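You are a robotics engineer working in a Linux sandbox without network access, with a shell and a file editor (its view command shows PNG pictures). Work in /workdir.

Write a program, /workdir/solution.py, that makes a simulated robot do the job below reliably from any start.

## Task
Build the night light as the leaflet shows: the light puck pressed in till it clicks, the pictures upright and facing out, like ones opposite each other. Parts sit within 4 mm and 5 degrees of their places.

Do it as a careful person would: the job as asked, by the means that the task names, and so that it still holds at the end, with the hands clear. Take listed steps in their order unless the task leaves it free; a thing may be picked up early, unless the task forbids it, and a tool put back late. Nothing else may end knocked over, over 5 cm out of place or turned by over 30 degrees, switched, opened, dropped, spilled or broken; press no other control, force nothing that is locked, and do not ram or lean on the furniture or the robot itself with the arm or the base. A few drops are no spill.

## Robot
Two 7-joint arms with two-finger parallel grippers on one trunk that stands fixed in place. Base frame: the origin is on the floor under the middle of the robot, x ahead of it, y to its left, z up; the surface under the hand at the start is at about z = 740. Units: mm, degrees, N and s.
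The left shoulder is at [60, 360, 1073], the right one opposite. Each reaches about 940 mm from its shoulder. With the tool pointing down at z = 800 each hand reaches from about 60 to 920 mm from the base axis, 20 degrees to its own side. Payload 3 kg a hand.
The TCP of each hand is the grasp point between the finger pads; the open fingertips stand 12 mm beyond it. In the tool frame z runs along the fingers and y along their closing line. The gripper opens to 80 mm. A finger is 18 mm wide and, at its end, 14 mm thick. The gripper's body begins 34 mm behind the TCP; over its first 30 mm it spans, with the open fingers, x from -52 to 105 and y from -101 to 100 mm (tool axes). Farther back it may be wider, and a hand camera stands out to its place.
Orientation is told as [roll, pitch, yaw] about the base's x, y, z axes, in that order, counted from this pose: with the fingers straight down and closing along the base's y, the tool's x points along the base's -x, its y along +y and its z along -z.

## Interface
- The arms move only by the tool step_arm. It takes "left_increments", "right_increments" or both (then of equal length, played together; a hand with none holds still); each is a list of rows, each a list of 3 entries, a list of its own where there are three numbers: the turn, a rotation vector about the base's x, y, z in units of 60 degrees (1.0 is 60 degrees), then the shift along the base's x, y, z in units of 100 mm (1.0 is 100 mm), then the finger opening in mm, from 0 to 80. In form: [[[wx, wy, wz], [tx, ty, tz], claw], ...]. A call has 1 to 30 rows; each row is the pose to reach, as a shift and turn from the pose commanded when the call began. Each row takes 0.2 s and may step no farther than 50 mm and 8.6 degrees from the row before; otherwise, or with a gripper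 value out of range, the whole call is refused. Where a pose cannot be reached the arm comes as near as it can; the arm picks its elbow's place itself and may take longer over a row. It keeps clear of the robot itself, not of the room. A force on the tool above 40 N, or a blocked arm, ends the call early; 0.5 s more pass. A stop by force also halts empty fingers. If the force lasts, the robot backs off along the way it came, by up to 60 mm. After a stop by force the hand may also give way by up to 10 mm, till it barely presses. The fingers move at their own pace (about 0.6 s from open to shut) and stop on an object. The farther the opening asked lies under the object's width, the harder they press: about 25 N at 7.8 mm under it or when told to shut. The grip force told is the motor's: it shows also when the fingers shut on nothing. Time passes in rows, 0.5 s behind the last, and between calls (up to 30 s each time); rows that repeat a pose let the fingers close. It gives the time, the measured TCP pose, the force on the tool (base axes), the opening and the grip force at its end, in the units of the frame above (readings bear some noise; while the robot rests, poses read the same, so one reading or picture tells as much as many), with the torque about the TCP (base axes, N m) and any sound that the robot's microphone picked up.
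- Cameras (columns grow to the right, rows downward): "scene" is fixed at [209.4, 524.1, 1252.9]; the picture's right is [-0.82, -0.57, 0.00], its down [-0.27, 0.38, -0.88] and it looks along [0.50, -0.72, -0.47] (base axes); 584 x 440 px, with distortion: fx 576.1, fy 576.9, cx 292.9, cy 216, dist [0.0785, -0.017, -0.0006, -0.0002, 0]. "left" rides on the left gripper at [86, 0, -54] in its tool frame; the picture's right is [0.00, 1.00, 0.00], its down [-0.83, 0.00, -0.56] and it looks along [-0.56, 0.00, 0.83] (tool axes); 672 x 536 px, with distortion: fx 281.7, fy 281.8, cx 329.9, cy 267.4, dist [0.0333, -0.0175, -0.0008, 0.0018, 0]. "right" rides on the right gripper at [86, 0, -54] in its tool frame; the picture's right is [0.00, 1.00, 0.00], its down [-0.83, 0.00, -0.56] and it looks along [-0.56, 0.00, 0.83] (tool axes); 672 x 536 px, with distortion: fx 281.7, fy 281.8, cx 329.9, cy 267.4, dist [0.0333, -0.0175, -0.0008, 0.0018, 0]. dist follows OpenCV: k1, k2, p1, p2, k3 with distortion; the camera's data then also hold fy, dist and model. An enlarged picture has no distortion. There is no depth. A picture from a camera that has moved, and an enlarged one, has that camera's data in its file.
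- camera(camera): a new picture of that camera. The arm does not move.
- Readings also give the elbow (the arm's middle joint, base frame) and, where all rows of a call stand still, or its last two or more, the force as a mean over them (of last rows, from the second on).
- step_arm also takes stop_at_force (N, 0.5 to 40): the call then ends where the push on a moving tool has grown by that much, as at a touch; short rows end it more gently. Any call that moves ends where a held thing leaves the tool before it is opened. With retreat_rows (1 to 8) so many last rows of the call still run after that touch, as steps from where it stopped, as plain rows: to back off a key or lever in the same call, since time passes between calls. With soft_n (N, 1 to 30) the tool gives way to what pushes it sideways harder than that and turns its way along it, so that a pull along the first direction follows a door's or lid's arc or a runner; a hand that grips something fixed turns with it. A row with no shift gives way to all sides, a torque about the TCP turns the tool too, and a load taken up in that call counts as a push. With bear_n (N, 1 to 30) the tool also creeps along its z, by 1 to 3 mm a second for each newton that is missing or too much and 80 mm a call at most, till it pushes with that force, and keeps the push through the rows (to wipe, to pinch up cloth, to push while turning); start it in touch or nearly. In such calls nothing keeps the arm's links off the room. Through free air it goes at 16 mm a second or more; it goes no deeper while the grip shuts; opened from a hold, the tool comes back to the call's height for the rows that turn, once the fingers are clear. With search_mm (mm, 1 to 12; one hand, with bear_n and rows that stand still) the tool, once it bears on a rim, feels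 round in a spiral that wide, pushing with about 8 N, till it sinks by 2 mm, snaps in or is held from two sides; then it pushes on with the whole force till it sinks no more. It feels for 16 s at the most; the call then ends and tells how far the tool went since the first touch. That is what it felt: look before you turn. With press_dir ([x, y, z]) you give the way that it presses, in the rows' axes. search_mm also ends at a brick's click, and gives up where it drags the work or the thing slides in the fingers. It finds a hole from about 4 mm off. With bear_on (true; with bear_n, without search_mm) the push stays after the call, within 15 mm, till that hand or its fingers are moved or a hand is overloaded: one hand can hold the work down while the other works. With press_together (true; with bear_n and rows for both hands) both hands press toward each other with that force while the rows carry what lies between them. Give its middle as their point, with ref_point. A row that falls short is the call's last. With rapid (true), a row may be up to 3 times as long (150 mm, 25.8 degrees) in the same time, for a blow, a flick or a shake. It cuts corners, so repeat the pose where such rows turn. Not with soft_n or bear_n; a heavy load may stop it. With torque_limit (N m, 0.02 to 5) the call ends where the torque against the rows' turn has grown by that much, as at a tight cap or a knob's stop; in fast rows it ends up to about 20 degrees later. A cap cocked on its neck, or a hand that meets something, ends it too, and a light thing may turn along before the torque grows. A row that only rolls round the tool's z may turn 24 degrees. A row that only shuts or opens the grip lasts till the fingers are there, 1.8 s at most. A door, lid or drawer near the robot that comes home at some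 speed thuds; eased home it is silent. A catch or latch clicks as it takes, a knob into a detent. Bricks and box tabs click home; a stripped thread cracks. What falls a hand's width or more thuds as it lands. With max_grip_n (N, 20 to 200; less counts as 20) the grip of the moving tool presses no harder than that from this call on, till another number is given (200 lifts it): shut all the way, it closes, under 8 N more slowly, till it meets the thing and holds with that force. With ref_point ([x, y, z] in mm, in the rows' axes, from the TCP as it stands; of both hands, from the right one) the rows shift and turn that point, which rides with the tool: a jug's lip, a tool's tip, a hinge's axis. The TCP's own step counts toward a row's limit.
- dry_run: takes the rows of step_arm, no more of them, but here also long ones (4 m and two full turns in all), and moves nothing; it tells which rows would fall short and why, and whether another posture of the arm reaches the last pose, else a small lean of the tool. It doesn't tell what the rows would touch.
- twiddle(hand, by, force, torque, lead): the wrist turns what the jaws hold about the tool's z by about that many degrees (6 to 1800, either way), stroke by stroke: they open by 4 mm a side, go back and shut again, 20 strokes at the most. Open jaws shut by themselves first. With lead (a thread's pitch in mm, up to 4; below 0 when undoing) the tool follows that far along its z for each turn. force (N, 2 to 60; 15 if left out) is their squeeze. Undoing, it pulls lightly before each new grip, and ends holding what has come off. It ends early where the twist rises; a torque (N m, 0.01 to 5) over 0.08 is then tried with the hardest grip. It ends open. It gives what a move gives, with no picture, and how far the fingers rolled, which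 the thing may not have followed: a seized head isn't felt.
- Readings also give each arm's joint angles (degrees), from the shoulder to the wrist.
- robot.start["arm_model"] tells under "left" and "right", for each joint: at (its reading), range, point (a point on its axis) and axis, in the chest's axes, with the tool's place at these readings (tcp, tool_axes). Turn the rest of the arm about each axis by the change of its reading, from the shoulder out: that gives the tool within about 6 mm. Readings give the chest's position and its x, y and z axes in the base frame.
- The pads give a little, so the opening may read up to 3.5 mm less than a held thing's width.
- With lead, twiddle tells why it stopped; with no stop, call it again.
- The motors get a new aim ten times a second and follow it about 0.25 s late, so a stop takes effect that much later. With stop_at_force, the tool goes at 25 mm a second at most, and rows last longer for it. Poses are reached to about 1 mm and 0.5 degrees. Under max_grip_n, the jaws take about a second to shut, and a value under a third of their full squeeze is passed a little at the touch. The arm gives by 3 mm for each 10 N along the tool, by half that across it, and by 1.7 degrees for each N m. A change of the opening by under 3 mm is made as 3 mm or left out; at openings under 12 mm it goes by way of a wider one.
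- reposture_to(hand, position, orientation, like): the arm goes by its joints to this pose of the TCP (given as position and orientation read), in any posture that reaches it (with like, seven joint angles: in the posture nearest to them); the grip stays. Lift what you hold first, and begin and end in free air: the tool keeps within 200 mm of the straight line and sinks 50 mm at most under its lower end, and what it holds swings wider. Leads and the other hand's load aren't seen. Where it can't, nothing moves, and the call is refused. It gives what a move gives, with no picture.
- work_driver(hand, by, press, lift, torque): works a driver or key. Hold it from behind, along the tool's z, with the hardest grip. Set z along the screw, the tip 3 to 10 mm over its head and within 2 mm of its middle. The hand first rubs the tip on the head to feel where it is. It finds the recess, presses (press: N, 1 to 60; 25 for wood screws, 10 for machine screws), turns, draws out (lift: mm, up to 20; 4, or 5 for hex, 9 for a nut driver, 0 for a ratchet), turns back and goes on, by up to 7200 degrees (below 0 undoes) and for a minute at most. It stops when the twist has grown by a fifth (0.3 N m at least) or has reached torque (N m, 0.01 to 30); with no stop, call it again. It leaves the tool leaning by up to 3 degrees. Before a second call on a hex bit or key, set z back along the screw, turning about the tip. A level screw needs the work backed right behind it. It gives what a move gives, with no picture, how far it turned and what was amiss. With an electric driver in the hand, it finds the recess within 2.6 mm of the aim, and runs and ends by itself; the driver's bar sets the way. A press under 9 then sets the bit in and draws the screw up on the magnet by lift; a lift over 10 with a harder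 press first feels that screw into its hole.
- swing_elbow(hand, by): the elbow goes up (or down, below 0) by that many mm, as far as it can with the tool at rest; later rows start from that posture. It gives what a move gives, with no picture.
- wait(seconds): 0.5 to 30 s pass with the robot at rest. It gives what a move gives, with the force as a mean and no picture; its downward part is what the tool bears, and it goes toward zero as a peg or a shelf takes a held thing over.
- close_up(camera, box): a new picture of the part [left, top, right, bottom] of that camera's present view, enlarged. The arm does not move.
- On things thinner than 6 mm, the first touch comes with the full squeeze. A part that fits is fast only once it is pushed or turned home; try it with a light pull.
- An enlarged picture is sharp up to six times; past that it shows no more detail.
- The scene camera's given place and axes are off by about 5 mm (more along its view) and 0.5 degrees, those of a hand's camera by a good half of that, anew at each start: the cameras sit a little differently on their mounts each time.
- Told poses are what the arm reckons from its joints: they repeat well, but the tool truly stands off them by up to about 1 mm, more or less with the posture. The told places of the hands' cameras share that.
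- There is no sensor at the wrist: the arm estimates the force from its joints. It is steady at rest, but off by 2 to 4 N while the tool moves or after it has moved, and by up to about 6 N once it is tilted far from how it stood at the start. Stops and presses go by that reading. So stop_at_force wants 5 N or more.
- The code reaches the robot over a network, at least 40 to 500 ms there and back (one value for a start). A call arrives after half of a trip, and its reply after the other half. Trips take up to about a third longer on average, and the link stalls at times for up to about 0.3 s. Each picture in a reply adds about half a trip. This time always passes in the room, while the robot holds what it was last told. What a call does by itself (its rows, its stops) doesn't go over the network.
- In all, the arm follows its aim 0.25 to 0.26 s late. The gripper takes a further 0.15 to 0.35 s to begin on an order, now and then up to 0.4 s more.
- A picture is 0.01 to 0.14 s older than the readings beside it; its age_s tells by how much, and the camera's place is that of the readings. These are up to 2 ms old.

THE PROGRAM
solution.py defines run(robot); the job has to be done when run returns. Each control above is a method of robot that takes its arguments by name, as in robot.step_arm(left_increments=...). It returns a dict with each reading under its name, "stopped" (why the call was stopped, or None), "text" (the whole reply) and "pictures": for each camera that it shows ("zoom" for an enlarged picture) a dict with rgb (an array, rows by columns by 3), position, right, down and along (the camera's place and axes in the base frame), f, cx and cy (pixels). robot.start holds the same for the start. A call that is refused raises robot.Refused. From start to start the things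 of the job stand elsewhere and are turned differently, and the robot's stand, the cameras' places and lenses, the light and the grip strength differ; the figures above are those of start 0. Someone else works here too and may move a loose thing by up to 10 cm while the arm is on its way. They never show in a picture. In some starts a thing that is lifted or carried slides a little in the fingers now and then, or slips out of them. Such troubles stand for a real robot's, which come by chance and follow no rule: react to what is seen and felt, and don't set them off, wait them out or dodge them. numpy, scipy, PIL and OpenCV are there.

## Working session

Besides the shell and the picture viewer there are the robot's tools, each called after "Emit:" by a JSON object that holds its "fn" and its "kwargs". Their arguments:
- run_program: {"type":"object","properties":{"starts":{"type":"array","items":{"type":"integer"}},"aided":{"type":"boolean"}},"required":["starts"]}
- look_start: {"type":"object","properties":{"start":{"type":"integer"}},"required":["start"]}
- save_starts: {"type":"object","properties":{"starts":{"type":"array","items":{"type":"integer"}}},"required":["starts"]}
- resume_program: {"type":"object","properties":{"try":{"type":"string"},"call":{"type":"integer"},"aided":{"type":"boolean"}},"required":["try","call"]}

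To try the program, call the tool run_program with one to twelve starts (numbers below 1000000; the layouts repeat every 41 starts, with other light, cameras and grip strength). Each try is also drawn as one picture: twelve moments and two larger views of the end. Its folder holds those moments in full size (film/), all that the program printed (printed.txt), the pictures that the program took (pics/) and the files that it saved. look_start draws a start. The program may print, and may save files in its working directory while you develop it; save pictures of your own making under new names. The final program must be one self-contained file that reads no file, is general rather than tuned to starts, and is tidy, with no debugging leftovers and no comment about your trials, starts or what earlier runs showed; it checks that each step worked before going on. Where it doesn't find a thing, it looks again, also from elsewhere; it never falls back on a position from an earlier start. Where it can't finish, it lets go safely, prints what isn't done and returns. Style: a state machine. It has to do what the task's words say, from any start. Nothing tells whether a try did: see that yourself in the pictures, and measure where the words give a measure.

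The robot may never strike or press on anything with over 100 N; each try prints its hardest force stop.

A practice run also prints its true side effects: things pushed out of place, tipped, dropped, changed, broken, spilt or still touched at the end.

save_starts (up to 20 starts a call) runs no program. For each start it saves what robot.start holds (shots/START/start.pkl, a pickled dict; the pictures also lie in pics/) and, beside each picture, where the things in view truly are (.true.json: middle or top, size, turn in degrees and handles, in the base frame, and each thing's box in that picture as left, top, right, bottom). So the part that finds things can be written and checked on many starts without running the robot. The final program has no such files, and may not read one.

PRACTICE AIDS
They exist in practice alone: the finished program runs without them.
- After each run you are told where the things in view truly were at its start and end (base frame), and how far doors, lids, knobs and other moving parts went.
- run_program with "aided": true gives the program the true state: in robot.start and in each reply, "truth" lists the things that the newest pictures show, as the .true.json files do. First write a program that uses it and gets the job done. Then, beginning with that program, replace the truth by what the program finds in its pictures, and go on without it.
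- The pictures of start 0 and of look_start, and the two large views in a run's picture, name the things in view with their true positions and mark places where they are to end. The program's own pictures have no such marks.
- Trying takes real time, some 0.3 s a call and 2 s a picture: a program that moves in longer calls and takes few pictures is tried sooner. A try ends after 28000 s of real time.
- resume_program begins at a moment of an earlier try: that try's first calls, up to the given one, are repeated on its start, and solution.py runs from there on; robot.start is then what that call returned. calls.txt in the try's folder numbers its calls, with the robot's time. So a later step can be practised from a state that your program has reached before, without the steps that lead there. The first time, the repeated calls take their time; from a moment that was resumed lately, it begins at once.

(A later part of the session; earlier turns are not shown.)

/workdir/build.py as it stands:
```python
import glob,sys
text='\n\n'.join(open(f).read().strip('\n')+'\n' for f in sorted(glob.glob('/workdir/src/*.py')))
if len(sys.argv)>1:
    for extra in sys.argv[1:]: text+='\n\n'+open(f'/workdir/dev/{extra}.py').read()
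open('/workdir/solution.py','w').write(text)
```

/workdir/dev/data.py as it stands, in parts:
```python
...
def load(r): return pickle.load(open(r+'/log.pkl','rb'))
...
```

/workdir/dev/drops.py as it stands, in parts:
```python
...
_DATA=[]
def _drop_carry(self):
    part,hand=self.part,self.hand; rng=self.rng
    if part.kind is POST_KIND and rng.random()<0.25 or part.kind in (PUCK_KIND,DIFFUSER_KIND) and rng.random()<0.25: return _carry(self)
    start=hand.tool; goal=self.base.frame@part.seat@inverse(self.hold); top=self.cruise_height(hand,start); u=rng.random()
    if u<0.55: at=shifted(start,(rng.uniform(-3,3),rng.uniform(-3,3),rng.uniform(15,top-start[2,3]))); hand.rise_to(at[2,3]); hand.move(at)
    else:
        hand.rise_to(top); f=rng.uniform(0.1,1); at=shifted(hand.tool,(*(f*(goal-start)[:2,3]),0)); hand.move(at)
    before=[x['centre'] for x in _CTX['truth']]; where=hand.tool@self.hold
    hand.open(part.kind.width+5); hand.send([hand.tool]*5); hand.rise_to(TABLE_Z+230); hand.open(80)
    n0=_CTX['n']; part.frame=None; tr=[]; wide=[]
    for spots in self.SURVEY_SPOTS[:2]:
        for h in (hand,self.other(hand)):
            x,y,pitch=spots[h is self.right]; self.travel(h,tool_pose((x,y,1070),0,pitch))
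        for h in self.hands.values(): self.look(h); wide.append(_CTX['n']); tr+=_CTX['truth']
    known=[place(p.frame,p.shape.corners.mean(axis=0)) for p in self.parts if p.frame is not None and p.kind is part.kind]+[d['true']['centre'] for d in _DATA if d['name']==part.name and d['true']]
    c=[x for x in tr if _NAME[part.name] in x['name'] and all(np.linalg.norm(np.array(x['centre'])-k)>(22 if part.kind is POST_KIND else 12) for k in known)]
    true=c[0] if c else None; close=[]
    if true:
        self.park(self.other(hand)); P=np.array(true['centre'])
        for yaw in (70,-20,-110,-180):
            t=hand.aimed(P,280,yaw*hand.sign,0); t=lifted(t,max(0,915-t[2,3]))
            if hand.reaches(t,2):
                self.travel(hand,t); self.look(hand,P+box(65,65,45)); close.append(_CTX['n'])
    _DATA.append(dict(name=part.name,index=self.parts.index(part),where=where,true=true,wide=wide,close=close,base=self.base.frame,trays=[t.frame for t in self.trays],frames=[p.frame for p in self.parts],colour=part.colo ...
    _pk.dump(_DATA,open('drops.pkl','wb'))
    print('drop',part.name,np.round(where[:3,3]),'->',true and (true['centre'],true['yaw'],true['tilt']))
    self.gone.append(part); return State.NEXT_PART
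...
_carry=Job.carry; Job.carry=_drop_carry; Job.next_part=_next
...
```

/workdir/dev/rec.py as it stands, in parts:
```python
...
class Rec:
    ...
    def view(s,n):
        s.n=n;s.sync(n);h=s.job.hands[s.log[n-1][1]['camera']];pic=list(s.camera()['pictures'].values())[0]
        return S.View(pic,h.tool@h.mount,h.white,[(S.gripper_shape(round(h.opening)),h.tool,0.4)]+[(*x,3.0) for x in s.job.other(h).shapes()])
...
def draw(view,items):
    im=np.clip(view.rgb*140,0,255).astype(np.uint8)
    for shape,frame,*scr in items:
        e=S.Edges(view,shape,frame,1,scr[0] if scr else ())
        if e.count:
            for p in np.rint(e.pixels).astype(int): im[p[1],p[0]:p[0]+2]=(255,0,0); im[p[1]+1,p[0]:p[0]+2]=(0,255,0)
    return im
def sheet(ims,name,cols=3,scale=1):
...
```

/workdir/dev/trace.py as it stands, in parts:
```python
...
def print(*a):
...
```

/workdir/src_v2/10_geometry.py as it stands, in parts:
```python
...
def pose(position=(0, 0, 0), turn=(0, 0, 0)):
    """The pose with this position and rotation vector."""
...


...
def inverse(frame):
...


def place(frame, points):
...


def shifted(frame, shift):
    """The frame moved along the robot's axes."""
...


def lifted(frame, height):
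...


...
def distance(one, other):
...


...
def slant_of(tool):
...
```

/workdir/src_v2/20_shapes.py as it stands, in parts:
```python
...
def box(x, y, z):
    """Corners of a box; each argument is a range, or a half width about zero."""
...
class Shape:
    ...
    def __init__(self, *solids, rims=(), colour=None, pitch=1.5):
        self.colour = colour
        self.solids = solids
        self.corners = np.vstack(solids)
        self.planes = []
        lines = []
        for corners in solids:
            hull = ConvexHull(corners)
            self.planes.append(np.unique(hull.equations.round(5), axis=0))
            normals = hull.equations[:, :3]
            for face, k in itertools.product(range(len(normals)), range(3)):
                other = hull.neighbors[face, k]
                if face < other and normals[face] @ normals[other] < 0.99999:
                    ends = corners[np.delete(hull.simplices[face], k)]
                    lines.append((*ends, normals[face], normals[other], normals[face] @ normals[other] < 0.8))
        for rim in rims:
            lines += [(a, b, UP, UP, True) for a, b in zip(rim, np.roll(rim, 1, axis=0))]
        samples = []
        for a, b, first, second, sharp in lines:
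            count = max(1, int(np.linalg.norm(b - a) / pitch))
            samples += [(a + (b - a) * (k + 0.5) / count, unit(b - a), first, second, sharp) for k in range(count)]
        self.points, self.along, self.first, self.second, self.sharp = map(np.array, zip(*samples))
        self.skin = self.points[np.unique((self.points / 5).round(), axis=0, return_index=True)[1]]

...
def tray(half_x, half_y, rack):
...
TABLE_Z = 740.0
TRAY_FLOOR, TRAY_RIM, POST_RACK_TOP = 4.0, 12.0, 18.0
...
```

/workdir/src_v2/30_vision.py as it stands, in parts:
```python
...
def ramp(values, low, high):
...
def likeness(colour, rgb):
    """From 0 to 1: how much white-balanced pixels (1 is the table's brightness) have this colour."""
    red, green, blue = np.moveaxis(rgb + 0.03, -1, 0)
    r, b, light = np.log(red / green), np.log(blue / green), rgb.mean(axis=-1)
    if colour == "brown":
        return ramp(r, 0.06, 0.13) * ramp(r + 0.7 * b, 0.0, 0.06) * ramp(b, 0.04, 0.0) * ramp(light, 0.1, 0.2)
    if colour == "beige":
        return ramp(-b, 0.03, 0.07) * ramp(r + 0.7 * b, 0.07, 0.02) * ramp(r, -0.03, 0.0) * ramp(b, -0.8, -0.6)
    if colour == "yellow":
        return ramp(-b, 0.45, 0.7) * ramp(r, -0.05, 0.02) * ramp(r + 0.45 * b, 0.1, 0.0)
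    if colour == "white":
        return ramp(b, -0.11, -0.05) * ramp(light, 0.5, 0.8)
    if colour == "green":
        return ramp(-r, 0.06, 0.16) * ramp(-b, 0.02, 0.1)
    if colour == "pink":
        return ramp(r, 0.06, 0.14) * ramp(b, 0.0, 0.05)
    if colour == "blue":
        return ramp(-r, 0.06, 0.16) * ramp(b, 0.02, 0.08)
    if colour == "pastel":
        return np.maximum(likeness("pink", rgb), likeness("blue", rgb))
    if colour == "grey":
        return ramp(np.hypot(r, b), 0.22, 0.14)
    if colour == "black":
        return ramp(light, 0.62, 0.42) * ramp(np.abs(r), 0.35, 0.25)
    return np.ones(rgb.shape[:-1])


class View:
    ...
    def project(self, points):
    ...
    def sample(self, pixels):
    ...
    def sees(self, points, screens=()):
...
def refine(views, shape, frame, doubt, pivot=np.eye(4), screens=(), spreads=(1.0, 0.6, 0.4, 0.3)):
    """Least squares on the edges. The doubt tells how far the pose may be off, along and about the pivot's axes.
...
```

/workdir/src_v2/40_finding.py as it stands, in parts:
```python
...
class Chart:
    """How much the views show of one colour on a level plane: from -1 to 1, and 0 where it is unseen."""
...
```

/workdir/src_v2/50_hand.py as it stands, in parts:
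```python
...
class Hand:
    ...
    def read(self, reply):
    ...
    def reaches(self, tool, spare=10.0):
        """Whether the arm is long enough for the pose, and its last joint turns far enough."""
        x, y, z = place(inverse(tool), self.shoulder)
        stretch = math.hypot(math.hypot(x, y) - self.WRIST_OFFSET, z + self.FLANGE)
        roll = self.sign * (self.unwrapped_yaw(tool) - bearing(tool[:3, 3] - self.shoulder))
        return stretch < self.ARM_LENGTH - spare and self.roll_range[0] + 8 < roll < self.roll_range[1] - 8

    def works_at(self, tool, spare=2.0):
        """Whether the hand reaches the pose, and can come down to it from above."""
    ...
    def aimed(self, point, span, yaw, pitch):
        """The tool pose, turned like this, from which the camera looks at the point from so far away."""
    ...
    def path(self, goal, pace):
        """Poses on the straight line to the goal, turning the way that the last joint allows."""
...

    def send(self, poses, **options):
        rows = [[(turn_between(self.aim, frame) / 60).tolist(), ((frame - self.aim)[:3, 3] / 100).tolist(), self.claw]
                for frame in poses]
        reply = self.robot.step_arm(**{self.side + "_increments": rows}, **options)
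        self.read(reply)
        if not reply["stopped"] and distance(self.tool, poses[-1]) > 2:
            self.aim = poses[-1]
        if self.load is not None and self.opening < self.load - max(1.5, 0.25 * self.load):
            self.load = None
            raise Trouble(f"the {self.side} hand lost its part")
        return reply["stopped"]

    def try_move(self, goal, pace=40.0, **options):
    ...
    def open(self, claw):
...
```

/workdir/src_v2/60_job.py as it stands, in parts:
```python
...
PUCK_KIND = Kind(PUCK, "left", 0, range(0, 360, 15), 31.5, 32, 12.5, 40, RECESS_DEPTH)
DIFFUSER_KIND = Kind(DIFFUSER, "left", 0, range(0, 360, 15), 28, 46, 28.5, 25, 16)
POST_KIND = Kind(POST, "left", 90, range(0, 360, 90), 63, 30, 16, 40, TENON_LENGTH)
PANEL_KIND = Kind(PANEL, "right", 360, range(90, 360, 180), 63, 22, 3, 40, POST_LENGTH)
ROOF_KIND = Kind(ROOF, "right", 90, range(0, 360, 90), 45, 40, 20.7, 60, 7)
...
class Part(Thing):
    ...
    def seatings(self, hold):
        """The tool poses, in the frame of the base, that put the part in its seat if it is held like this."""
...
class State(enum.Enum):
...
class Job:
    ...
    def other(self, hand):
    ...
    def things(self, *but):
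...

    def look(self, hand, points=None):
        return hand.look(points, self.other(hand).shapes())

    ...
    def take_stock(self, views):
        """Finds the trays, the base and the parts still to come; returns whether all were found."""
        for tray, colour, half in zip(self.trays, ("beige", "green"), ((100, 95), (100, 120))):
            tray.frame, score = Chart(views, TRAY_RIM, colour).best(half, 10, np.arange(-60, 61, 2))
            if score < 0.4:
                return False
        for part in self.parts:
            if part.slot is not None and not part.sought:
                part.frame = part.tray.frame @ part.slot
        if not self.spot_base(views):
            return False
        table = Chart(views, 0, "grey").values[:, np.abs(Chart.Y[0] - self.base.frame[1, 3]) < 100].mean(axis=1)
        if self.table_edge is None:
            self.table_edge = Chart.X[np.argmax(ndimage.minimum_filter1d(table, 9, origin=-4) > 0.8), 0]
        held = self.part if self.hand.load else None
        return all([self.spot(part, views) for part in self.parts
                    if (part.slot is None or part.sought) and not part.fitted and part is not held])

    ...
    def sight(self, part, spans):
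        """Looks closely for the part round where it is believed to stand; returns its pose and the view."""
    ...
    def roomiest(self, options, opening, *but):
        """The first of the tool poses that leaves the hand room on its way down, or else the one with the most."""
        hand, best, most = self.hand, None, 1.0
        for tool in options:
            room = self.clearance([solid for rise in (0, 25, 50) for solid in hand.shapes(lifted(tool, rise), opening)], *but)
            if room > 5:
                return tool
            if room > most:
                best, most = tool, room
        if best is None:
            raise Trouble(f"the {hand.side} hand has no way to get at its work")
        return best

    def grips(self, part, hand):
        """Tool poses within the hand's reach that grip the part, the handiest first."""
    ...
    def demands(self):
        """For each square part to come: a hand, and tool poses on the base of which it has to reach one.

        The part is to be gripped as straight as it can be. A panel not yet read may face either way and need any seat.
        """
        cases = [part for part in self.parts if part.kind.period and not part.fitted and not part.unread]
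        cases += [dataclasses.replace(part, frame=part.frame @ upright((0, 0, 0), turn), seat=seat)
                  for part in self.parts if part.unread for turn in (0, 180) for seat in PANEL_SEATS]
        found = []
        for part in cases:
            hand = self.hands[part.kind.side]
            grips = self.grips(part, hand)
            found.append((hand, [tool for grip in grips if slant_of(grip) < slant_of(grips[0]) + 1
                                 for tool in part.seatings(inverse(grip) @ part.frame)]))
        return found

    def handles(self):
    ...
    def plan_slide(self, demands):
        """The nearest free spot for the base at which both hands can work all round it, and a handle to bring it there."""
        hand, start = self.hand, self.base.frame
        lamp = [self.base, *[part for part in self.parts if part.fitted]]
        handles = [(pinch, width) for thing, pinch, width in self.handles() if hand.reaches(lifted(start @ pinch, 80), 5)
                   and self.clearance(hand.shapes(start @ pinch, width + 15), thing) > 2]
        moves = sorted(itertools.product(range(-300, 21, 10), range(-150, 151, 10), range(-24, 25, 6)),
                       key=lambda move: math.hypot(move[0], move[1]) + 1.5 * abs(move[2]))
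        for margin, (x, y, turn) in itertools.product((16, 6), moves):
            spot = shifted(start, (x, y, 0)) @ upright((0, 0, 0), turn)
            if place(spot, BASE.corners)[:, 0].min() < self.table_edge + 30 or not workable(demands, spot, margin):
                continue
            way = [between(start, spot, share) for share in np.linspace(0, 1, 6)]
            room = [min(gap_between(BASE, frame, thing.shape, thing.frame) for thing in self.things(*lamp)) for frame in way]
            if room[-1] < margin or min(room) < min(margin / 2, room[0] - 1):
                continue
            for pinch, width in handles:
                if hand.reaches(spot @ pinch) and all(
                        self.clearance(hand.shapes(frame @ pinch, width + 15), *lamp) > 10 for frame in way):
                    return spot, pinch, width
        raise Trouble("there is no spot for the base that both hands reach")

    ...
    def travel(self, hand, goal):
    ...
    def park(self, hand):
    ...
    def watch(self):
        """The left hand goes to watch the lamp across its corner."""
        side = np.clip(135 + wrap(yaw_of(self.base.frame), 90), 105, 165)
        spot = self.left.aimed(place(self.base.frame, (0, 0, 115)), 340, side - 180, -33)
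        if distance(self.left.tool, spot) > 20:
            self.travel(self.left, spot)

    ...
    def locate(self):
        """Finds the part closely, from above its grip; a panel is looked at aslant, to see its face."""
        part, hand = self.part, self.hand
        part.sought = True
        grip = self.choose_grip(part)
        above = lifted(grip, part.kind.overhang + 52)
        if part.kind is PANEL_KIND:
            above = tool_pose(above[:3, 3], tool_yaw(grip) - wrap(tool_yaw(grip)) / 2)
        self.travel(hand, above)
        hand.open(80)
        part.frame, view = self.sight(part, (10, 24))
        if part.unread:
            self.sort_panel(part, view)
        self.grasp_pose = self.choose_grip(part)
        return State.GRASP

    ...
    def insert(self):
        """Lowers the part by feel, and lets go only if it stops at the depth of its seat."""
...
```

```bash
cd /workdir && python3 - <<'E'
import re
def sub(f,a,b):
    t=open(f).read(); assert t.count(a)==1,(f,a,t.count(a)); open(f,'w').write(t.replace(a,b))
H='src/50_hand.py';J='src/60_job.py'
sub(H,"""        return stretch < self.ARM_LENGTH - spare and self.roll_range[0] + 8 < roll < self.roll_range[1] - 8
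""","""        roll_left = min(roll - self.roll_range[0], self.roll_range[1] - roll)
        return stretch < self.ARM_LENGTH - spare and roll_left > 7 + spare / 2
""")
sub(H,"""    def send(self, poses, **options):
""","""    def send(self, poses, **options):
        \"\"\"Plays the poses in one call; returns whether it ended early.\"\"\"
""")
sub(H,"""        if not reply["stopped"] and distance(self.tool, poses[-1]) > 2:
""","""        stopped = bool(reply["stopped"]) or "out of reach" in reply["text"]
        if not stopped and 2 < distance(self.tool, poses[-1]) < 15:
""")
sub(H,"""        return reply["stopped"]
""","""        return stopped
""")
sub(J,"""        \"\"\"The first of the tool poses that leaves the hand room on its way down, or else the one with the most.\"\"\"
        hand, best, most = self.hand, None, 1.0
        for tool in options:
""","""        \"\"\"The first of the tool poses that leaves the hand room on its way down, or else the one with the most.

        A tight pose is better than one with more slant.
        \"\"\"
        hand, best, most = self.hand, None, 1.0
        for tool in options:
            if most > 2.5 and slant_of(tool) > slant_of(best) + 5:
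                break
""")
sub(J,"""            grips = self.grips(part, hand)
            found.append((hand, [tool for grip in grips if slant_of(grip) < slant_of(grips[0]) + 1
                                 for tool in part.seatings(inverse(grip) @ part.frame)]))
""","""            grips = self.grips(part, hand)
            straight = [grip for grip in grips if slant_of(grip) < slant_of(grips[0]) + 1]
            sure = [grip for grip in straight if hand.works_at(grip, 10)]
            found.append((hand, [tool for grip in sure or straight for tool in part.seatings(inverse(grip) @ part.frame)]))
""")
sub(J,"range(-24, 25, 6))","range(-36, 37, 6))")
sub(J,"range(90, 360, 180), 63, 22, 3,","range(90, 360, 180), 63, 18, 3,")
sub(J,"""        spot = self.left.aimed(place(self.base.frame, (0, 0, 115)), 340, side - 180, -33)
""","""        span = 340 + 40 * min(self.visits[State.CARRY, self.part], 2)
        spot = self.left.aimed(place(self.base.frame, (0, 0, 115)), span, side - 180, -33)
""")
sub(J,"""        \"\"\"The left hand goes to watch the lamp across its corner.\"\"\"
""","""        \"\"\"The left hand goes to watch the lamp across its corner; for a second attempt it leaves more room.\"\"\"
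""")
sub(J,"""    def look(self, hand, points=None):
""","""    def set_tray(self, tray, frame):
        \"\"\"The tray is at this pose, and with it the parts that still stand in its rack.\"\"\"
        tray.frame = frame
        for part in self.parts:
            if part.tray is tray and part.slot is not None and not part.sought:
                part.frame = frame @ part.slot

    def look(self, hand, points=None):
""")
sub(J,"""            tray.frame, score = Chart(views, TRAY_RIM, colour).best(half, 10, np.arange(-60, 61, 2))
            if score < 0.4:
                return False
        for part in self.parts:
            if part.slot is not None and not part.sought:
                part.frame = part.tray.frame @ part.slot
""","""            frame, score = Chart(views, TRAY_RIM, colour).best(half, 10, np.arange(-60, 61, 2))
            if score < 0.4:
                return False
            self.set_tray(tray, frame)
""")
sub(J,"""        part.frame, view = self.sight(part, (10, 24))
""","""        part.frame, view = self.sight(part, (10, 24))
        if part.slot is not None and distance(part.frame, part.tray.frame @ part.slot) < 12:
            offset = (part.frame - part.tray.frame @ part.slot)[:2, 3]
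            self.set_tray(part.tray, shifted(part.tray.frame, (*offset, 0)))
""")
E
cat dev/plan_test.py; time python3 dev/plan_test.py 40 2>&1 | tail -45 | cut -c1-160
```

```text
"""plan_test.py N: planning on the true layouts of the saved starts, jittered."""
import sys,json,pickle,glob,time,types,numpy as np
sys.path.insert(0,'/workdir/dev')
from rec import S
rng=np.random.default_rng(int(sys.argv[2]) if len(sys.argv)>2 else 0)
import functools
@functools.lru_cache(None)
def layout(n):
    th={}
    for f in glob.glob(f'/workdir/shots/{n}/pics/*.true.json'):
        for x in json.load(open(f))['things']: th.setdefault(x['name'],x)
    for d in sorted(glob.glob(f'/workdir/runs/01*_start{n}/log.pkl'))[-1:]:
        for _,_,r in pickle.load(open(d,'rb'))[1][:6]:
            for x in r.get('truth') or []: th.setdefault(x['name'],x)
    return th
def job_for(n,jit):
    st=pickle.load(open(f'/workdir/shots/{n}/start.pkl','rb')); th=layout(n)
    job=S.Job(types.SimpleNamespace(start=st,Refused=Exception)); job.table_edge=400
    J=lambda: S.upright((*rng.uniform(-jit,jit,2),0),rng.uniform(-jit,jit)/2)
    U=lambda x,z,dy=0: S.upright((*x['centre'][:2],z),x['yaw']+dy)
    tb,tg=U(th['beige lamp tray'],740,90),U(th['green lamp tray'],740,90)
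    job.trays[0].frame,job.trays[1].frame=tb@J(),tg@J()
    b=U(th['lamp base'],740)@J()
    job.set_base(S.upright(b[:3,3],S.wrap(S.yaw_of(b),90) if not jit else rng.uniform(-45,45)))
    for p in job.parts:
        old=tb if p.tray is job.trays[0] else tg
        if p.slot is not None: p.frame=p.tray.frame@p.slot
        else:
            x=th.get({'puck':'light puck','diffuser':'yellow diffuser','roof':'lamp roof'}[p.name])
            if x is None: return None
            p.frame=p.tray.frame@S.inverse(old)@U(x,744)
    if min(S.gap_between(S.BASE,job.base.frame,t.shape,t.frame) for t in job.trays)<5: return None
    return job
if __name__=='__main__':
  bad=0;tot=0
  for rep in range(int(sys.argv[1])):
    for n in range(20):
        job=job_for(n,20 if rep else 0)
        if job is None: continue
        t=time.process_time(); msg=''; tot+=1
        try:
            dem=job.demands()
            if not S.workable(dem,job.base.frame,8):
                job.hand=min(job.hands.values(),key=lambda each: np.linalg.norm(each.shoulder-job.base.frame[:3,3]))
                spot,pinch,w=job.plan_slide(dem); msg=f'slide {(spot-job.base.frame)[:2,3]} {S.angle(spot,job.base.frame):.0f}'; job.set_base(spot)
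            dt=time.process_time()-t
            for p in job.parts:
                job.hand=job.hands[p.kind.side]
                if p.kind is S.PANEL_KIND and rng.random()<.5: p.frame=p.frame@S.HALF_TURN
                g=job.choose_grip(p)
                if S.slant_of(g)>1: msg+=f' {p.name}:{S.slant_of(g):.0f}'
                low=[e for e in job.parts if e.fitted and e.kind in (S.PUCK_KIND,S.DIFFUSER_KIND)]
                job.roomiest(job.placings(p,S.inverse(g)@p.frame),p.kind.claw,p,job.base,*low)
                p.fitted=True; job.set_base(job.base.frame)
            if not rep or dt>8 or 'post' in msg or 'panel' in msg or 'roof' in msg: print(n,'ok',msg,f'{dt:.1f}s')
        except S.Trouble as e:
            bad+=1; print(rep,n,'FAIL',e,'base',job.base.frame[:2,3],round(S.yaw_of(job.base.frame)),[ (t.frame[:2,3].round().tolist(),round(S.yaw_of(t.frame))) for t in job.trays],[p.name for p in job.parts if not p.fitted][:1],f'{time.process_time()-t:.0f}s')
  print(bad,'of',tot)
Still running in the background as job /tmp/bash_jobs.1000/4d55af505f00 (pid 5708).
```

```bash
cd /workdir && kill -- -$(cat /tmp/bash_jobs.1000/4d55af505f00/pid); sleep 1; time timeout 500 python3 -u dev/plan_test.py 3 2>&1 | tail -45 | cut -c1-190
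```

```text
0 ok slide [-10.  10.] 0 puck:14 diffuser:26 0.2s
1 ok slide [-40.  40.] 0 0.3s
2 ok slide [0. 0.] 30 0.2s
3 ok slide [ 0. 10.] 36 0.5s
4 ok slide [-60.  30.] 24 0.8s
5 ok slide [0. 0.] 24 0.2s
6 ok slide [-10.   0.] 12 0.2s
7 ok slide [-60.  10.] 12 diffuser:14 0.4s
8 ok slide [-80.  30.] 0 diffuser:14 0.5s
9 ok slide [-90.   0.] 0 1.0s
10 ok slide [-190.   20.] 0 2.0s
11 ok slide [-60.   0.] 0 0.3s
12 ok slide [-80.  40.] 0 diffuser:14 0.5s
13 ok slide [-70.  60.] 24 puck:26 0.9s
14 ok  0.0s
15 ok slide [-50.  10.] 18 0.5s
16 ok  puck:14 0.0s
17 ok  0.0s
18 ok slide [-90.  20.] 0 0.6s
19 ok slide [-90.  50.] 0 0.6s
1 9 FAIL the left hand has no way to get at its work base [683.76 -85.46] 23 [([738.0, 108.0], 9), ([770.0, -346.0], 13)] ['post'] 0s
1 of 57
real	1m5.846s
user	1m5.708s
sys	0m0.238s
```

```bash
cd /workdir && python3 - <<'E'
import pickle,glob,sys
sys.path.insert(0,'dev')
from rec import S
import numpy as np
for f in sorted(glob.glob('runs/016_*/drops.pkl')):
    for k,d in enumerate(pickle.load(open(f,'rb'))):
        t=d['true']
        print(f[14:16],k,d['name'],d['colour'],'from',d['where'][:3,3].round().astype(int).tolist(),'->',t and (np.round(t['centre']).astype(int).tolist(),round(t['yaw']),t['tilt'],t['foot_top_z']),len(d['close']))
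print(t)
E
```

```text
85 0 puck None from [675, 49, 864] -> ([674, 49, 777], -164, 0, [760.0, 794.0]) 4
85 1 diffuser None from [657, 176, 889] -> ([664, 122, 755], -180, 86, [738.0, 772.0]) 4
85 2 post None from [687, 299, 842] -> ([686, 320, 798], -87, 24, [750.0, 846.0]) 4
85 3 panel pink from [639, -54, 883] -> ([641, 48, 799], 80, 90, [760.0, 838.0]) 4
85 4 panel blue from [627, -112, 825] -> ([629, -113, 785], -90, 2, [744.0, 827.0]) 4
85 5 panel pink from [672, -112, 827] -> ([676, -63, 763], -99, 90, [760.0, 767.0]) 4
85 6 panel blue from [723, -115, 879] -> ([711, -203, 757], 0, 90, [744.0, 770.0]) 4
85 7 roof None from [658, -176, 868] -> ([640, -197, 804], -69, 46, [744.0, 864.0]) 4
87 0 puck None from [628, 279, 855] -> ([628, 278, 761], -99, 0, [744.0, 778.0]) 4
87 1 diffuser None from [654, 134, 889] -> ([645, 98, 755], 158, 86, [734.0, 776.0]) 4
87 2 post None from [708, 162, 879] -> ([710, 107, 755], 163, 99, [740.0, 771.0]) 4
87 3 post None from [714, 203, 890] -> ([713, 203, 794], -98, 0, [745.0, 843.0]) 4
87 4 post None from [681, 70, 896] -> ([681, 70, 789], -98, 1, [740.0, 838.0]) 4
87 5 post None from [729, 294, 803] -> ([720, 252, 781], -99, 64, [752.0, 809.0]) 4
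87 6 panel pink from [630, -179, 850] -> ([612, -66, 754], 93, 104, [740.0, 767.0]) 4
87 7 panel blue from [692, -78, 865] -> ([687, -257, 800], 72, 111, [748.0, 851.0]) 4
87 8 panel pink from [726, -182, 793] -> ([700, -184, 763], -71, 90, [762.0, 765.0]) 4
87 9 panel blue from [768, -188, 795] -> ([768, -186, 785], -93, 2, [744.0, 827.0]) 3
87 10 roof None from [695, -304, 784] -> ([695, -304, 768], -93, 0, [744.0, 793.0]) 4
89 0 puck None from [620, 238, 841] -> ([620, 238, 761], 69, 0, [744.0, 778.0]) 4
89 1 post None from [734, 115, 843] -> ([736, 114, 794], -88, 0, [745.0, 843.0]) 4
89 2 post None from [698, 130, 898] -> ([699, 131, 793], -90, 1, [744.0, 842.0]) 4
89 3 post None from [733, 246, 815] -> ([736, 246, 794], -91, 0, [745.0, 843.0]) 4
89 4 panel pink from [645, -203, 820] -> ([650, -194, 796], -114, 20, [743.0, 848.0]) 4
89 5 panel blue from [741, -137, 884] -> ([771, -155, 741], -115, 90, [740.0, 743.0]) 3
89 6 roof None from [661, -339, 806] -> ([669, -337, 768], -114, 0, [744.0, 793.0]) 4
94 0 puck None from [596, -106, 864] -> ([584, -117, 777], -75, 0, [760.0, 794.0]) 3
94 1 post None from [644, -116, 896] -> ([631, -42, 757], -109, 77, [737.0, 777.0]) 4
94 2 post None from [685, 55, 871] -> ([685, 56, 807], -83, 1, [758.0, 856.0]) 4
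{'name': 'lamp post', 'centre': [685.0, 56.0, 807.0], 'size': [16.0, 16.0, 98.0], 'yaw': -83.0, 'tilt': 1, 'foot_top_z': [758.0, 856.0]}
```

View /workdir/pics/t.png

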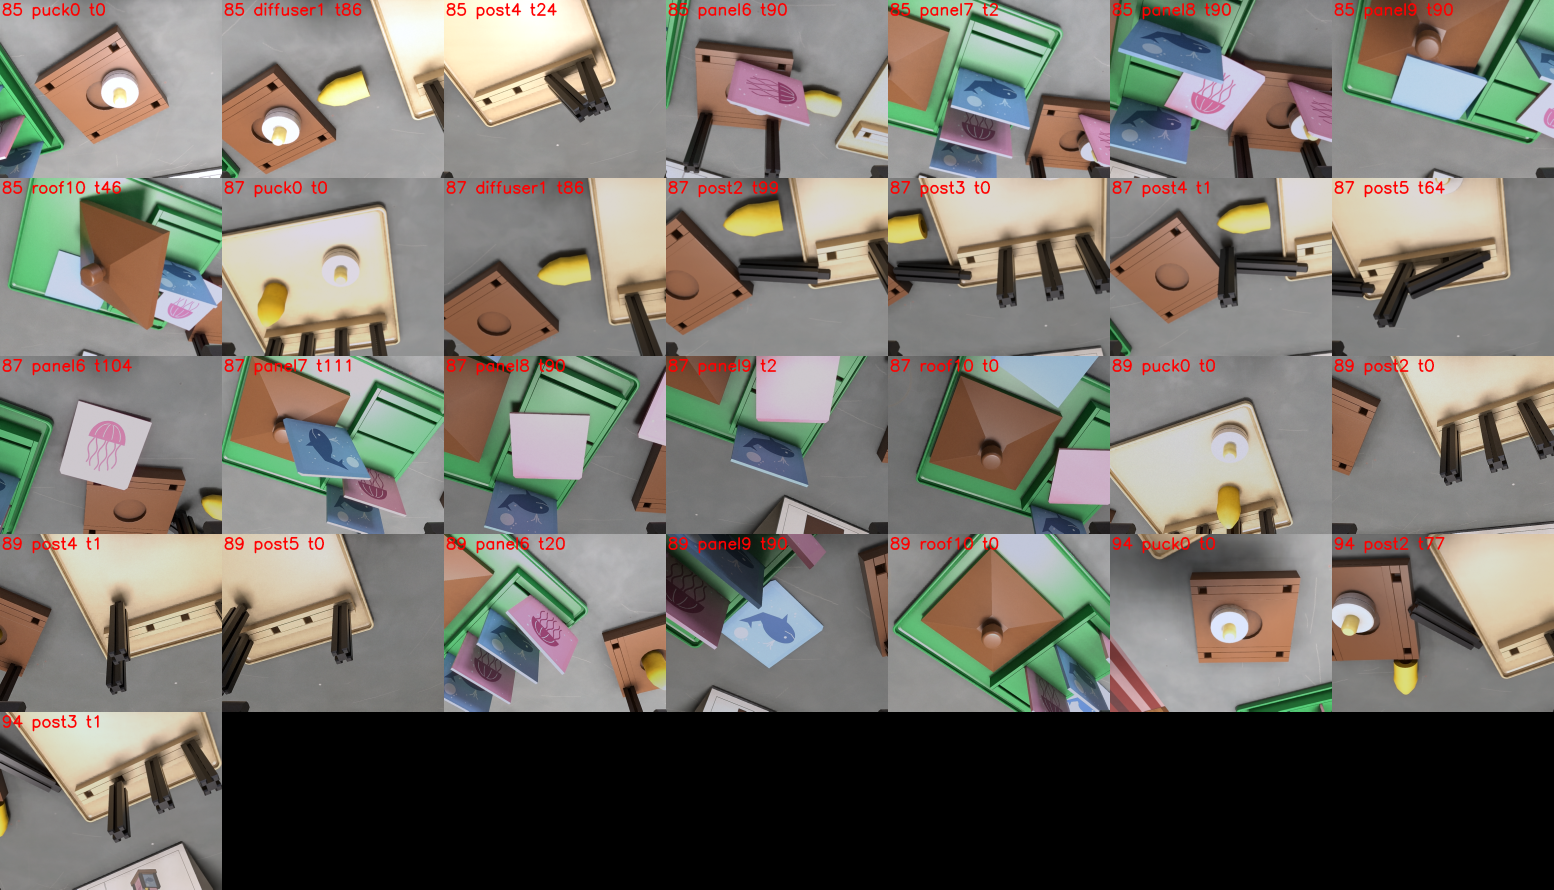

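```bash
cd /workdir && cat > dev/dropset.py <<'E'
import pickle,glob,sys,functools
sys.path.insert(0,'/workdir/dev')
from rec import *
@functools.lru_cache(None)
def rec(run): return Rec(run)
def cases(pattern='016'):
    for f in sorted(glob.glob(f'/workdir/runs/{pattern}_*/drops.pkl')):
        D=pickle.load(open(f,'rb'))
        for k,d in enumerate(D):
            d['run']=f[:-10]; d['id']=f"{f[:-10].split('start')[1]}.{k}"; d['earlier']=D[:k]
            yield d
E
python3 - <<'E'
import sys;sys.path.insert(0,'/workdir/dev')
from dropset import *
ims=[]
for d in cases():
    if d['id'] in('87.6','87.8','89.5','85.5'):
        v=rec(d['run']).view(d['close'][1]); c=v.project(np.array(d['true']['centre']))
        im=np.clip(v.rgb*120,0,255).astype(np.uint8); x,y=c.astype(int)
        ims.append(im[max(y-190,0):y+190,max(x-190,0):x+190])
sheet(ims,'t2.png',4)
E
```

```text
(no output)
```

View /workdir/pics/t2.png

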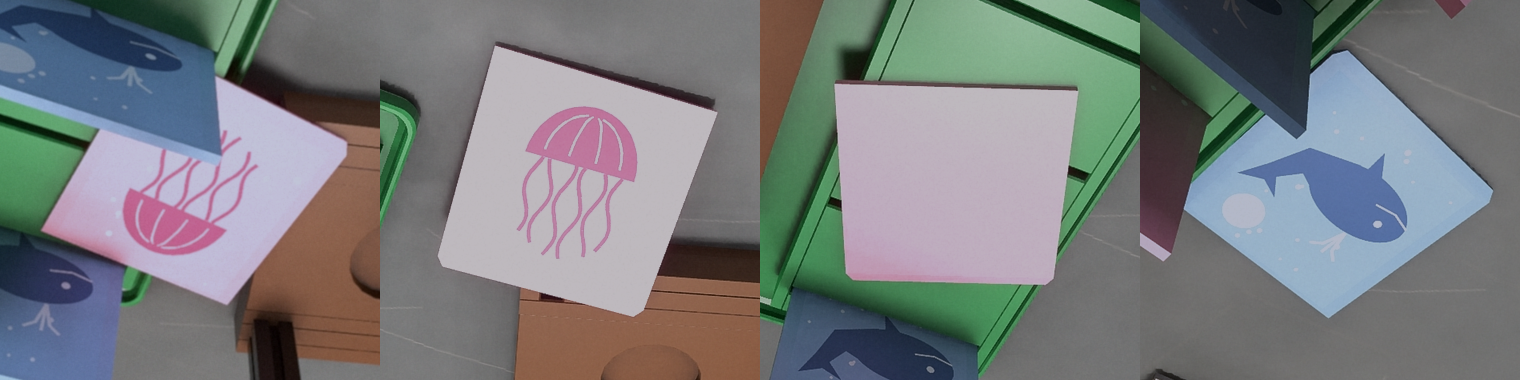

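```bash
cd /workdir && python3 - <<'E'
def sub(f,a,b):
    t=open(f).read(); assert t.count(a)==1,(f,a,t.count(a)); open(f,'w').write(t.replace(a,b))
sub('src/30_vision.py','''    if colour == "pastel":
''','''    if colour == "pale":
        return np.maximum(likeness("pastel", rgb), likeness("white", rgb) * ramp(r, -0.2, -0.1) * ramp(light, 1.2, 1.45))
    if colour == "pastel":
''')
sub('src/20_shapes.py','''        self.planes = []
''','''        self.middle = (self.corners.min(axis=0) + self.corners.max(axis=0)) / 2
        self.planes = []
''')
open('src/40_finding.py','a').write('''


class Cloud:
    """How much the views agree that one colour fills each cell of a block above the table: from -1 to 1.

    Twins are the screens of that same colour: a view tells nothing where it shows one of them.
    """

    def __init__(self, views, middle, half, step, colour, screens, twins):
        self.step, self.corner = step, np.array([middle[0] - half, middle[1] - half, TABLE_Z - step])
        cells = np.moveaxis(np.indices((int(2 * half / step), int(2 * half / step), int(135 / step))), 0, -1)
        points = self.corner + step * cells.reshape(len(cells), -1, 3)
        likes = [likeness(colour, view.sample(view.project(points))).ravel() for view in views]
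        hopeful = (np.sum(likes, axis=0) > 1) & (points[..., 2].ravel() >= TABLE_Z)
        points, total = points.reshape(-1, 3)[hopeful], 0
        for view, like in zip(views, likes):
            beyond = 2 * points - view.frame[:3, 3]
            total += (3 * like[hopeful] - 2) * (view.sees(points, screens) & view.sees(beyond, twins))
        values = np.full(hopeful.shape, -1.0)
        values[hopeful] = np.maximum(total / len(views), -1)
        self.values = ndimage.gaussian_filter(values.reshape(cells.shape[:3]), 0.6)

    def best(self, shape):
        """The pose, in any attitude, that puts the shape most fully inside the colour, and its score."""
        dice = np.random.default_rng(0)
        body = dice.permutation(shape.skin - shape.middle)[:80]
        body -= np.clip(body / 4, -2, 2)
        cells = np.unravel_index(np.argsort(-self.values, axis=None)[:2000], self.values.shape)
        middles = self.corner + self.step * dice.choice(np.column_stack(cells), 12000)
        turns = Rotation.from_quat(dice.normal(size=(len(middles), 4)))
        for spread in np.geomspace(10, 0.5, 16):
            points = np.einsum("nij,kj->nki", turns.as_matrix(), body) + middles[:, None]
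            scores = ndimage.map_coordinates(self.values, ((points - self.corner) / self.step).T, order=1, cval=-1).mean(axis=0)
            best = np.argsort(-scores)[:200]
            frame = pose(middles[best[0]], turns[best[0]].as_rotvec(degrees=True)) @ pose(-shape.middle)
            shakes = spread * dice.normal(size=(2, 15 * len(best), 3)) * np.repeat(np.arange(15) > 0, len(best))[:, None]
            middles = middles[np.tile(best, 15)] + shakes[0] / 2
            turns = Rotation.from_rotvec(shakes[1], degrees=True) * turns[np.tile(best, 15)]
        return frame, float(scores.max())
''')
E
cat > dev/find_test.py <<'E'
import sys,time;sys.path.insert(0,'/workdir/dev')
from dropset import *
COL={'puck':'pale','diffuser':'yellow','post':'black','panel':'pale','roof':'brown'}
est={};ims=[]
for d in cases(sys.argv[1]):
    R=rec(d['run']);job=R.job
    if not d['true']: continue
    job.base.frame=d['base']
    for t,f in zip(job.trays,d['trays']): t.frame=f
    for p,f in zip(job.parts,d['frames']): p.frame=f
    for e in d['earlier']: job.parts[e['index']].frame=est.get((d['run'],e['index']))
    part=job.parts[d['index']]; col=COL[part.name]; T=np.array(d['true']['centre'])
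    screens=job.screens(part); twins=[(t.shape,t.frame,3) for t in job.things(part) if t.shape.colour==part.shape.colour or col=='pale' and t.shape in (S.BEIGE_TRAY,)]
    t0=time.process_time()
    wide=[R.view(n) for n in d['wide']]
    f1,s1=S.Cloud(wide,d['where'][:3,3],200,4,col,screens,twins).best(part.shape); t1=time.process_time()
    close=[R.view(n) for n in d['close']]
    f2,s2=S.Cloud(close,T,75,2,col,screens,twins).best(part.shape); t2=time.process_time()
    piv=S.pose(part.shape.middle)
    f3,s3=S.refine(close,part.shape,f2,(5,5,5,8,8,8 if part.kind.period else 0),piv,screens,(3,2,1.4,1,0.6,0.4))
    est[d['run'],d['index']]=f3
    E=lambda f:f"{np.linalg.norm(S.place(f,part.shape.middle)-T):5.1f} t{np.degrees(np.arccos(f[2,2])):4.0f}"
    print(d['id'].ljust(6),part.name.ljust(8),'true t',str(d['true']['tilt']).ljust(3),'| wide',E(f1),f'{s1:5.2f} | close',E(f2),f'{s2:5.2f} | edges',E(f3),f'{s3:.2f} | {t1-t0:.1f}s {t2-t1:.1f}s')
    im=draw(close[1],[(part.shape,f3,screens)]); cv2.putText(im,d['id'],(5,40),0,1.4,(255,0,0),3); ims.append(im)
sheet(ims,'t.png',7,0.33)
E
python3 dev/find_test.py 016
```

```text
85.0   puck     true t 0   | wide 193.8 t  51  0.87 | close  93.0 t 104  0.28 | edges  97.7 t 116 0.16 | 7.9s 32.1s
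85.1   diffuser true t 86  | wide  12.4 t  23  0.89 | close   5.2 t  93 -0.30 | edges   1.9 t  85 0.75 | 1.3s 1.4s
85.2   post     true t 24  | wide  33.3 t 118  0.07 | close  10.7 t  27  0.11 | edges  10.1 t  29 0.48 | 1.7s 5.1s
85.3   panel    true t 90  | wide   3.3 t   0  0.50 | close   2.4 t  89  0.56 | edges   1.5 t  90 0.68 | 4.7s 19.6s
85.4   panel    true t 2   | wide  21.0 t   5  0.10 | close   2.9 t   2  0.26 | edges   0.8 t   2 0.91 | 4.6s 22.3s
85.5   panel    true t 90  | wide  21.9 t 154  0.51 | close  21.9 t 140  0.37 | edges  24.2 t 141 0.22 | 6.4s 29.3s
85.6   panel    true t 90  | wide  11.7 t 122  0.65 | close   1.9 t  90  0.52 | edges   1.3 t  90 0.82 | 9.9s 12.6s
85.7   roof     true t 46  | wide  22.3 t  75  0.30 | close   8.3 t  57  0.52 | edges   0.9 t  47 0.80 | 3.9s 22.1s
87.0   puck     true t 0   | wide 147.2 t  84 -0.73 | close   7.0 t 165 -0.06 | edges  10.9 t 158 0.38 | 1.2s 3.2s
87.1   diffuser true t 86  | wide  12.4 t  22  0.88 | close   2.1 t  88 -0.07 | edges   2.0 t  86 0.66 | 1.2s 1.8s
87.2   post     true t 99  | wide 180.5 t 170  0.17 | close   6.0 t  88 -0.15 | edges   5.0 t  92 0.38 | 3.4s 4.7s
87.3   post     true t 0   | wide 168.0 t   8  0.14 | close   1.9 t   1  0.26 | edges   2.3 t   2 0.59 | 4.0s 7.5s
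87.4   post     true t 1   | wide 170.0 t 169  0.04 | close   2.3 t   1  0.42 | edges   1.1 t   2 0.50 | 2.8s 7.4s
87.5   post     true t 64  | wide  38.1 t 159  0.36 | close  10.0 t  64  0.13 | edges   9.3 t  64 0.46 | 2.6s 4.3s
87.6   panel    true t 104 | wide   1.6 t  73  0.69 | close   1.3 t 104  0.91 | edges   0.5 t 104 0.84 | 4.2s 10.7s
87.7   panel    true t 111 | wide  39.2 t 156  0.19 | close   4.2 t  22  0.23 | edges   3.6 t  21 0.65 | 6.7s 15.2s
87.8   panel    true t 90  | wide  42.3 t 159  0.54 | close   0.6 t  90  0.57 | edges   1.1 t  89 0.90 | 8.1s 17.6s
87.9   panel    true t 2   | wide 199.0 t 175  0.52 | close  41.0 t  15  0.05 | edges  39.7 t  14 0.13 | 9.4s 10.1s
87.10  roof     true t 0   | wide  35.1 t 119  0.53 | close  11.0 t   3  0.48 | edges   1.0 t   0 0.90 | 2.7s 17.6s
89.0   puck     true t 0   | wide 141.4 t  87 -0.40 | close  13.2 t  56 -0.03 | edges  12.5 t  60 0.28 | 2.2s 5.9s
89.1   post     true t 0   | wide  44.3 t  17  0.09 | close   1.1 t   0  0.19 | edges   0.5 t   0 0.76 | 3.7s 6.3s
89.2   post     true t 1   | wide 118.7 t  16 -0.08 | close   0.2 t   1  0.17 | edges   1.0 t   1 0.89 | 3.5s 6.1s
89.3   post     true t 0   | wide   3.1 t   7  0.03 | close   2.2 t   1  0.29 | edges   0.6 t   0 0.77 | 3.7s 4.9s
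89.4   panel    true t 20  | wide   9.6 t 173  0.48 | close   3.2 t 161  0.24 | edges   1.3 t 160 0.90 | 5.9s 36.6s
89.5   panel    true t 90  | wide 139.5 t 133  0.47 | close   2.2 t  92  0.67 | edges   2.5 t  90 0.80 | 8.8s 9.1s
89.6   roof     true t 0   | wide  31.3 t 123  0.49 | close  21.9 t   1  0.52 | edges  26.2 t   1 0.40 | 4.2s 22.3s
94.0   puck     true t 0   | wide   6.0 t 140 -0.00 | close   5.9 t 158  0.06 | edges   7.2 t 151 0.43 | 2.6s 7.1s
94.1   post     true t 77  | wide   9.9 t  86  0.03 | close  11.2 t  91  0.33 | edges  10.2 t  86 0.41 | 3.5s 5.2s
94.2   post     true t 1   | wide 205.7 t  18  0.04 | close   6.9 t   1  0.08 | edges   4.0 t   1 0.50 | 3.4s 5.2s
```

```bash
cd /workdir && python3 - <<'E'
import sys;sys.path.insert(0,'/workdir/dev')
from dropset import *
COL={'puck':'pale','diffuser':'yellow','post':'black','panel':'pale','roof':'brown'}
ims=[]
for d in cases():
    if d['id'] in('85.1','87.2','85.5','94.1','87.0'):
        R=rec(d['run'])
        for n in (d['wide'][0],d['close'][0],d['close'][2]):
            v=R.view(n); im=np.clip(v.rgb*120,0,255).astype(np.uint8)
            l=(S.likeness(COL[d['name']],v.rgb)*255).astype(np.uint8)
            ims+= [im,np.dstack([l]*3)]
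sheet(ims,'t2.png',6,0.39)
E
```

```text
(no output)
```

View /workdir/pics/t2.png

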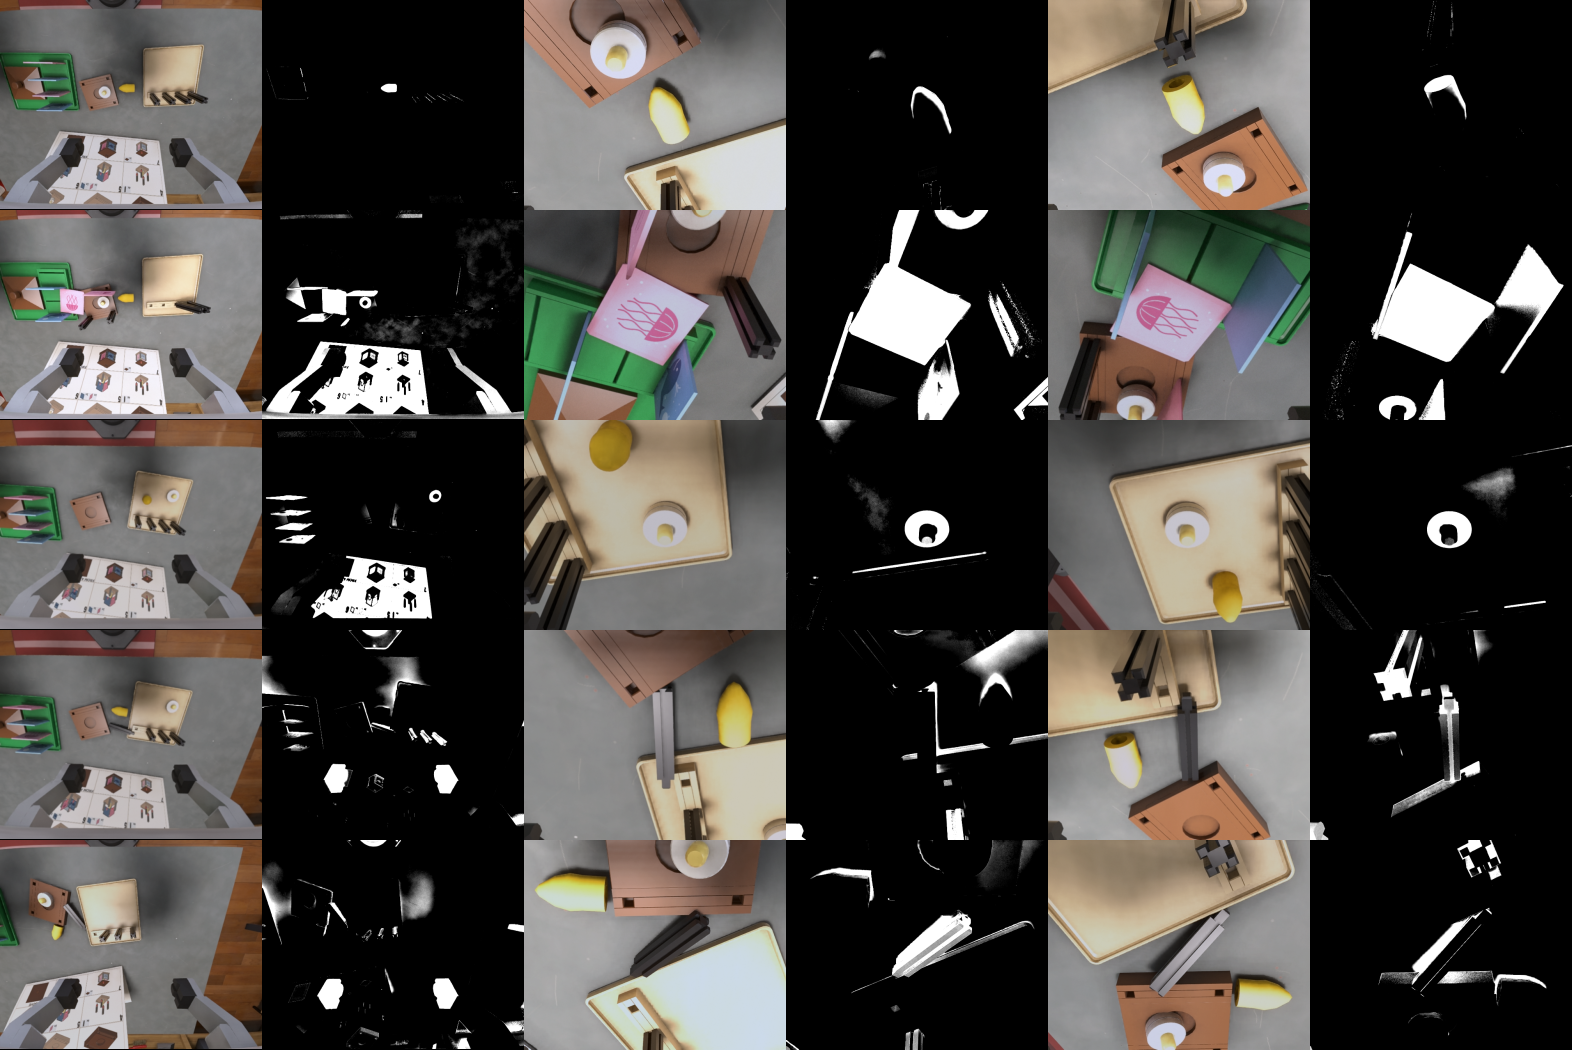

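```bash
cd /workdir && python3 - <<'E'
t=open('dev/drops.py').read()
a=t.index("    for spots in self.SURVEY_SPOTS[:2]:"); b=t.index("    known=[")
t=t[:a]+'''    self.park(self.other(hand)); P=np.array([*where[:2,3],770])
    for yaw,pitch in ((70,0),(-20,0),(-20,30),(-110,0)):
        t=hand.aimed(P,290,yaw*hand.sign,pitch)
        if hand.reaches(t,2):
            self.travel(hand,t); self.look(hand); wide.append(_CTX['n']); tr+=_CTX['truth']
'''+t[b:]
a=t.index("        self.park(self.other(hand)); P=np.array(true"); b=t.index("    _DATA.append")
t=t[:a]+'''        P=np.array(true['centre'])
        for yaw,pitch in ((-110,0),(-20,30),(70,0)):
            t=hand.aimed(P,250,yaw*hand.sign,pitch); t=lifted(t,max(0,915-t[2,3]))
            if hand.reaches(t,2):
                self.travel(hand,t); self.look(hand,P+box(55,55,40)); close.append(_CTX['n'])
'''+t[b:]
t=t.replace("if part.kind is POST_KIND and rng.random()<0.25 or part.kind in (PUCK_KIND,DIFFUSER_KIND) and rng.random()<0.25: return _carry(self)","if rng.random()<{'puck':0.7,'diffuser':0.2,'post':0.3,'panel':0,'roof':0}[part.name]: return _carry(self)")
t=t.replace("if u<0.55: at=shifted(start,(rng.uniform(-3,3),rng.uniform(-3,3),rng.uniform(15,top-start[2,3])))","if u<0.7: at=shifted(start,(rng.uniform(-4,4),rng.uniform(-4,4),rng.uniform(50,top-start[2,3])))")
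t=t.replace("    print('drop',","    print(' drop',")
open('dev/drops.py','w').write(t)
E
python3 build.py trace drops
```

```text
(no output)
```

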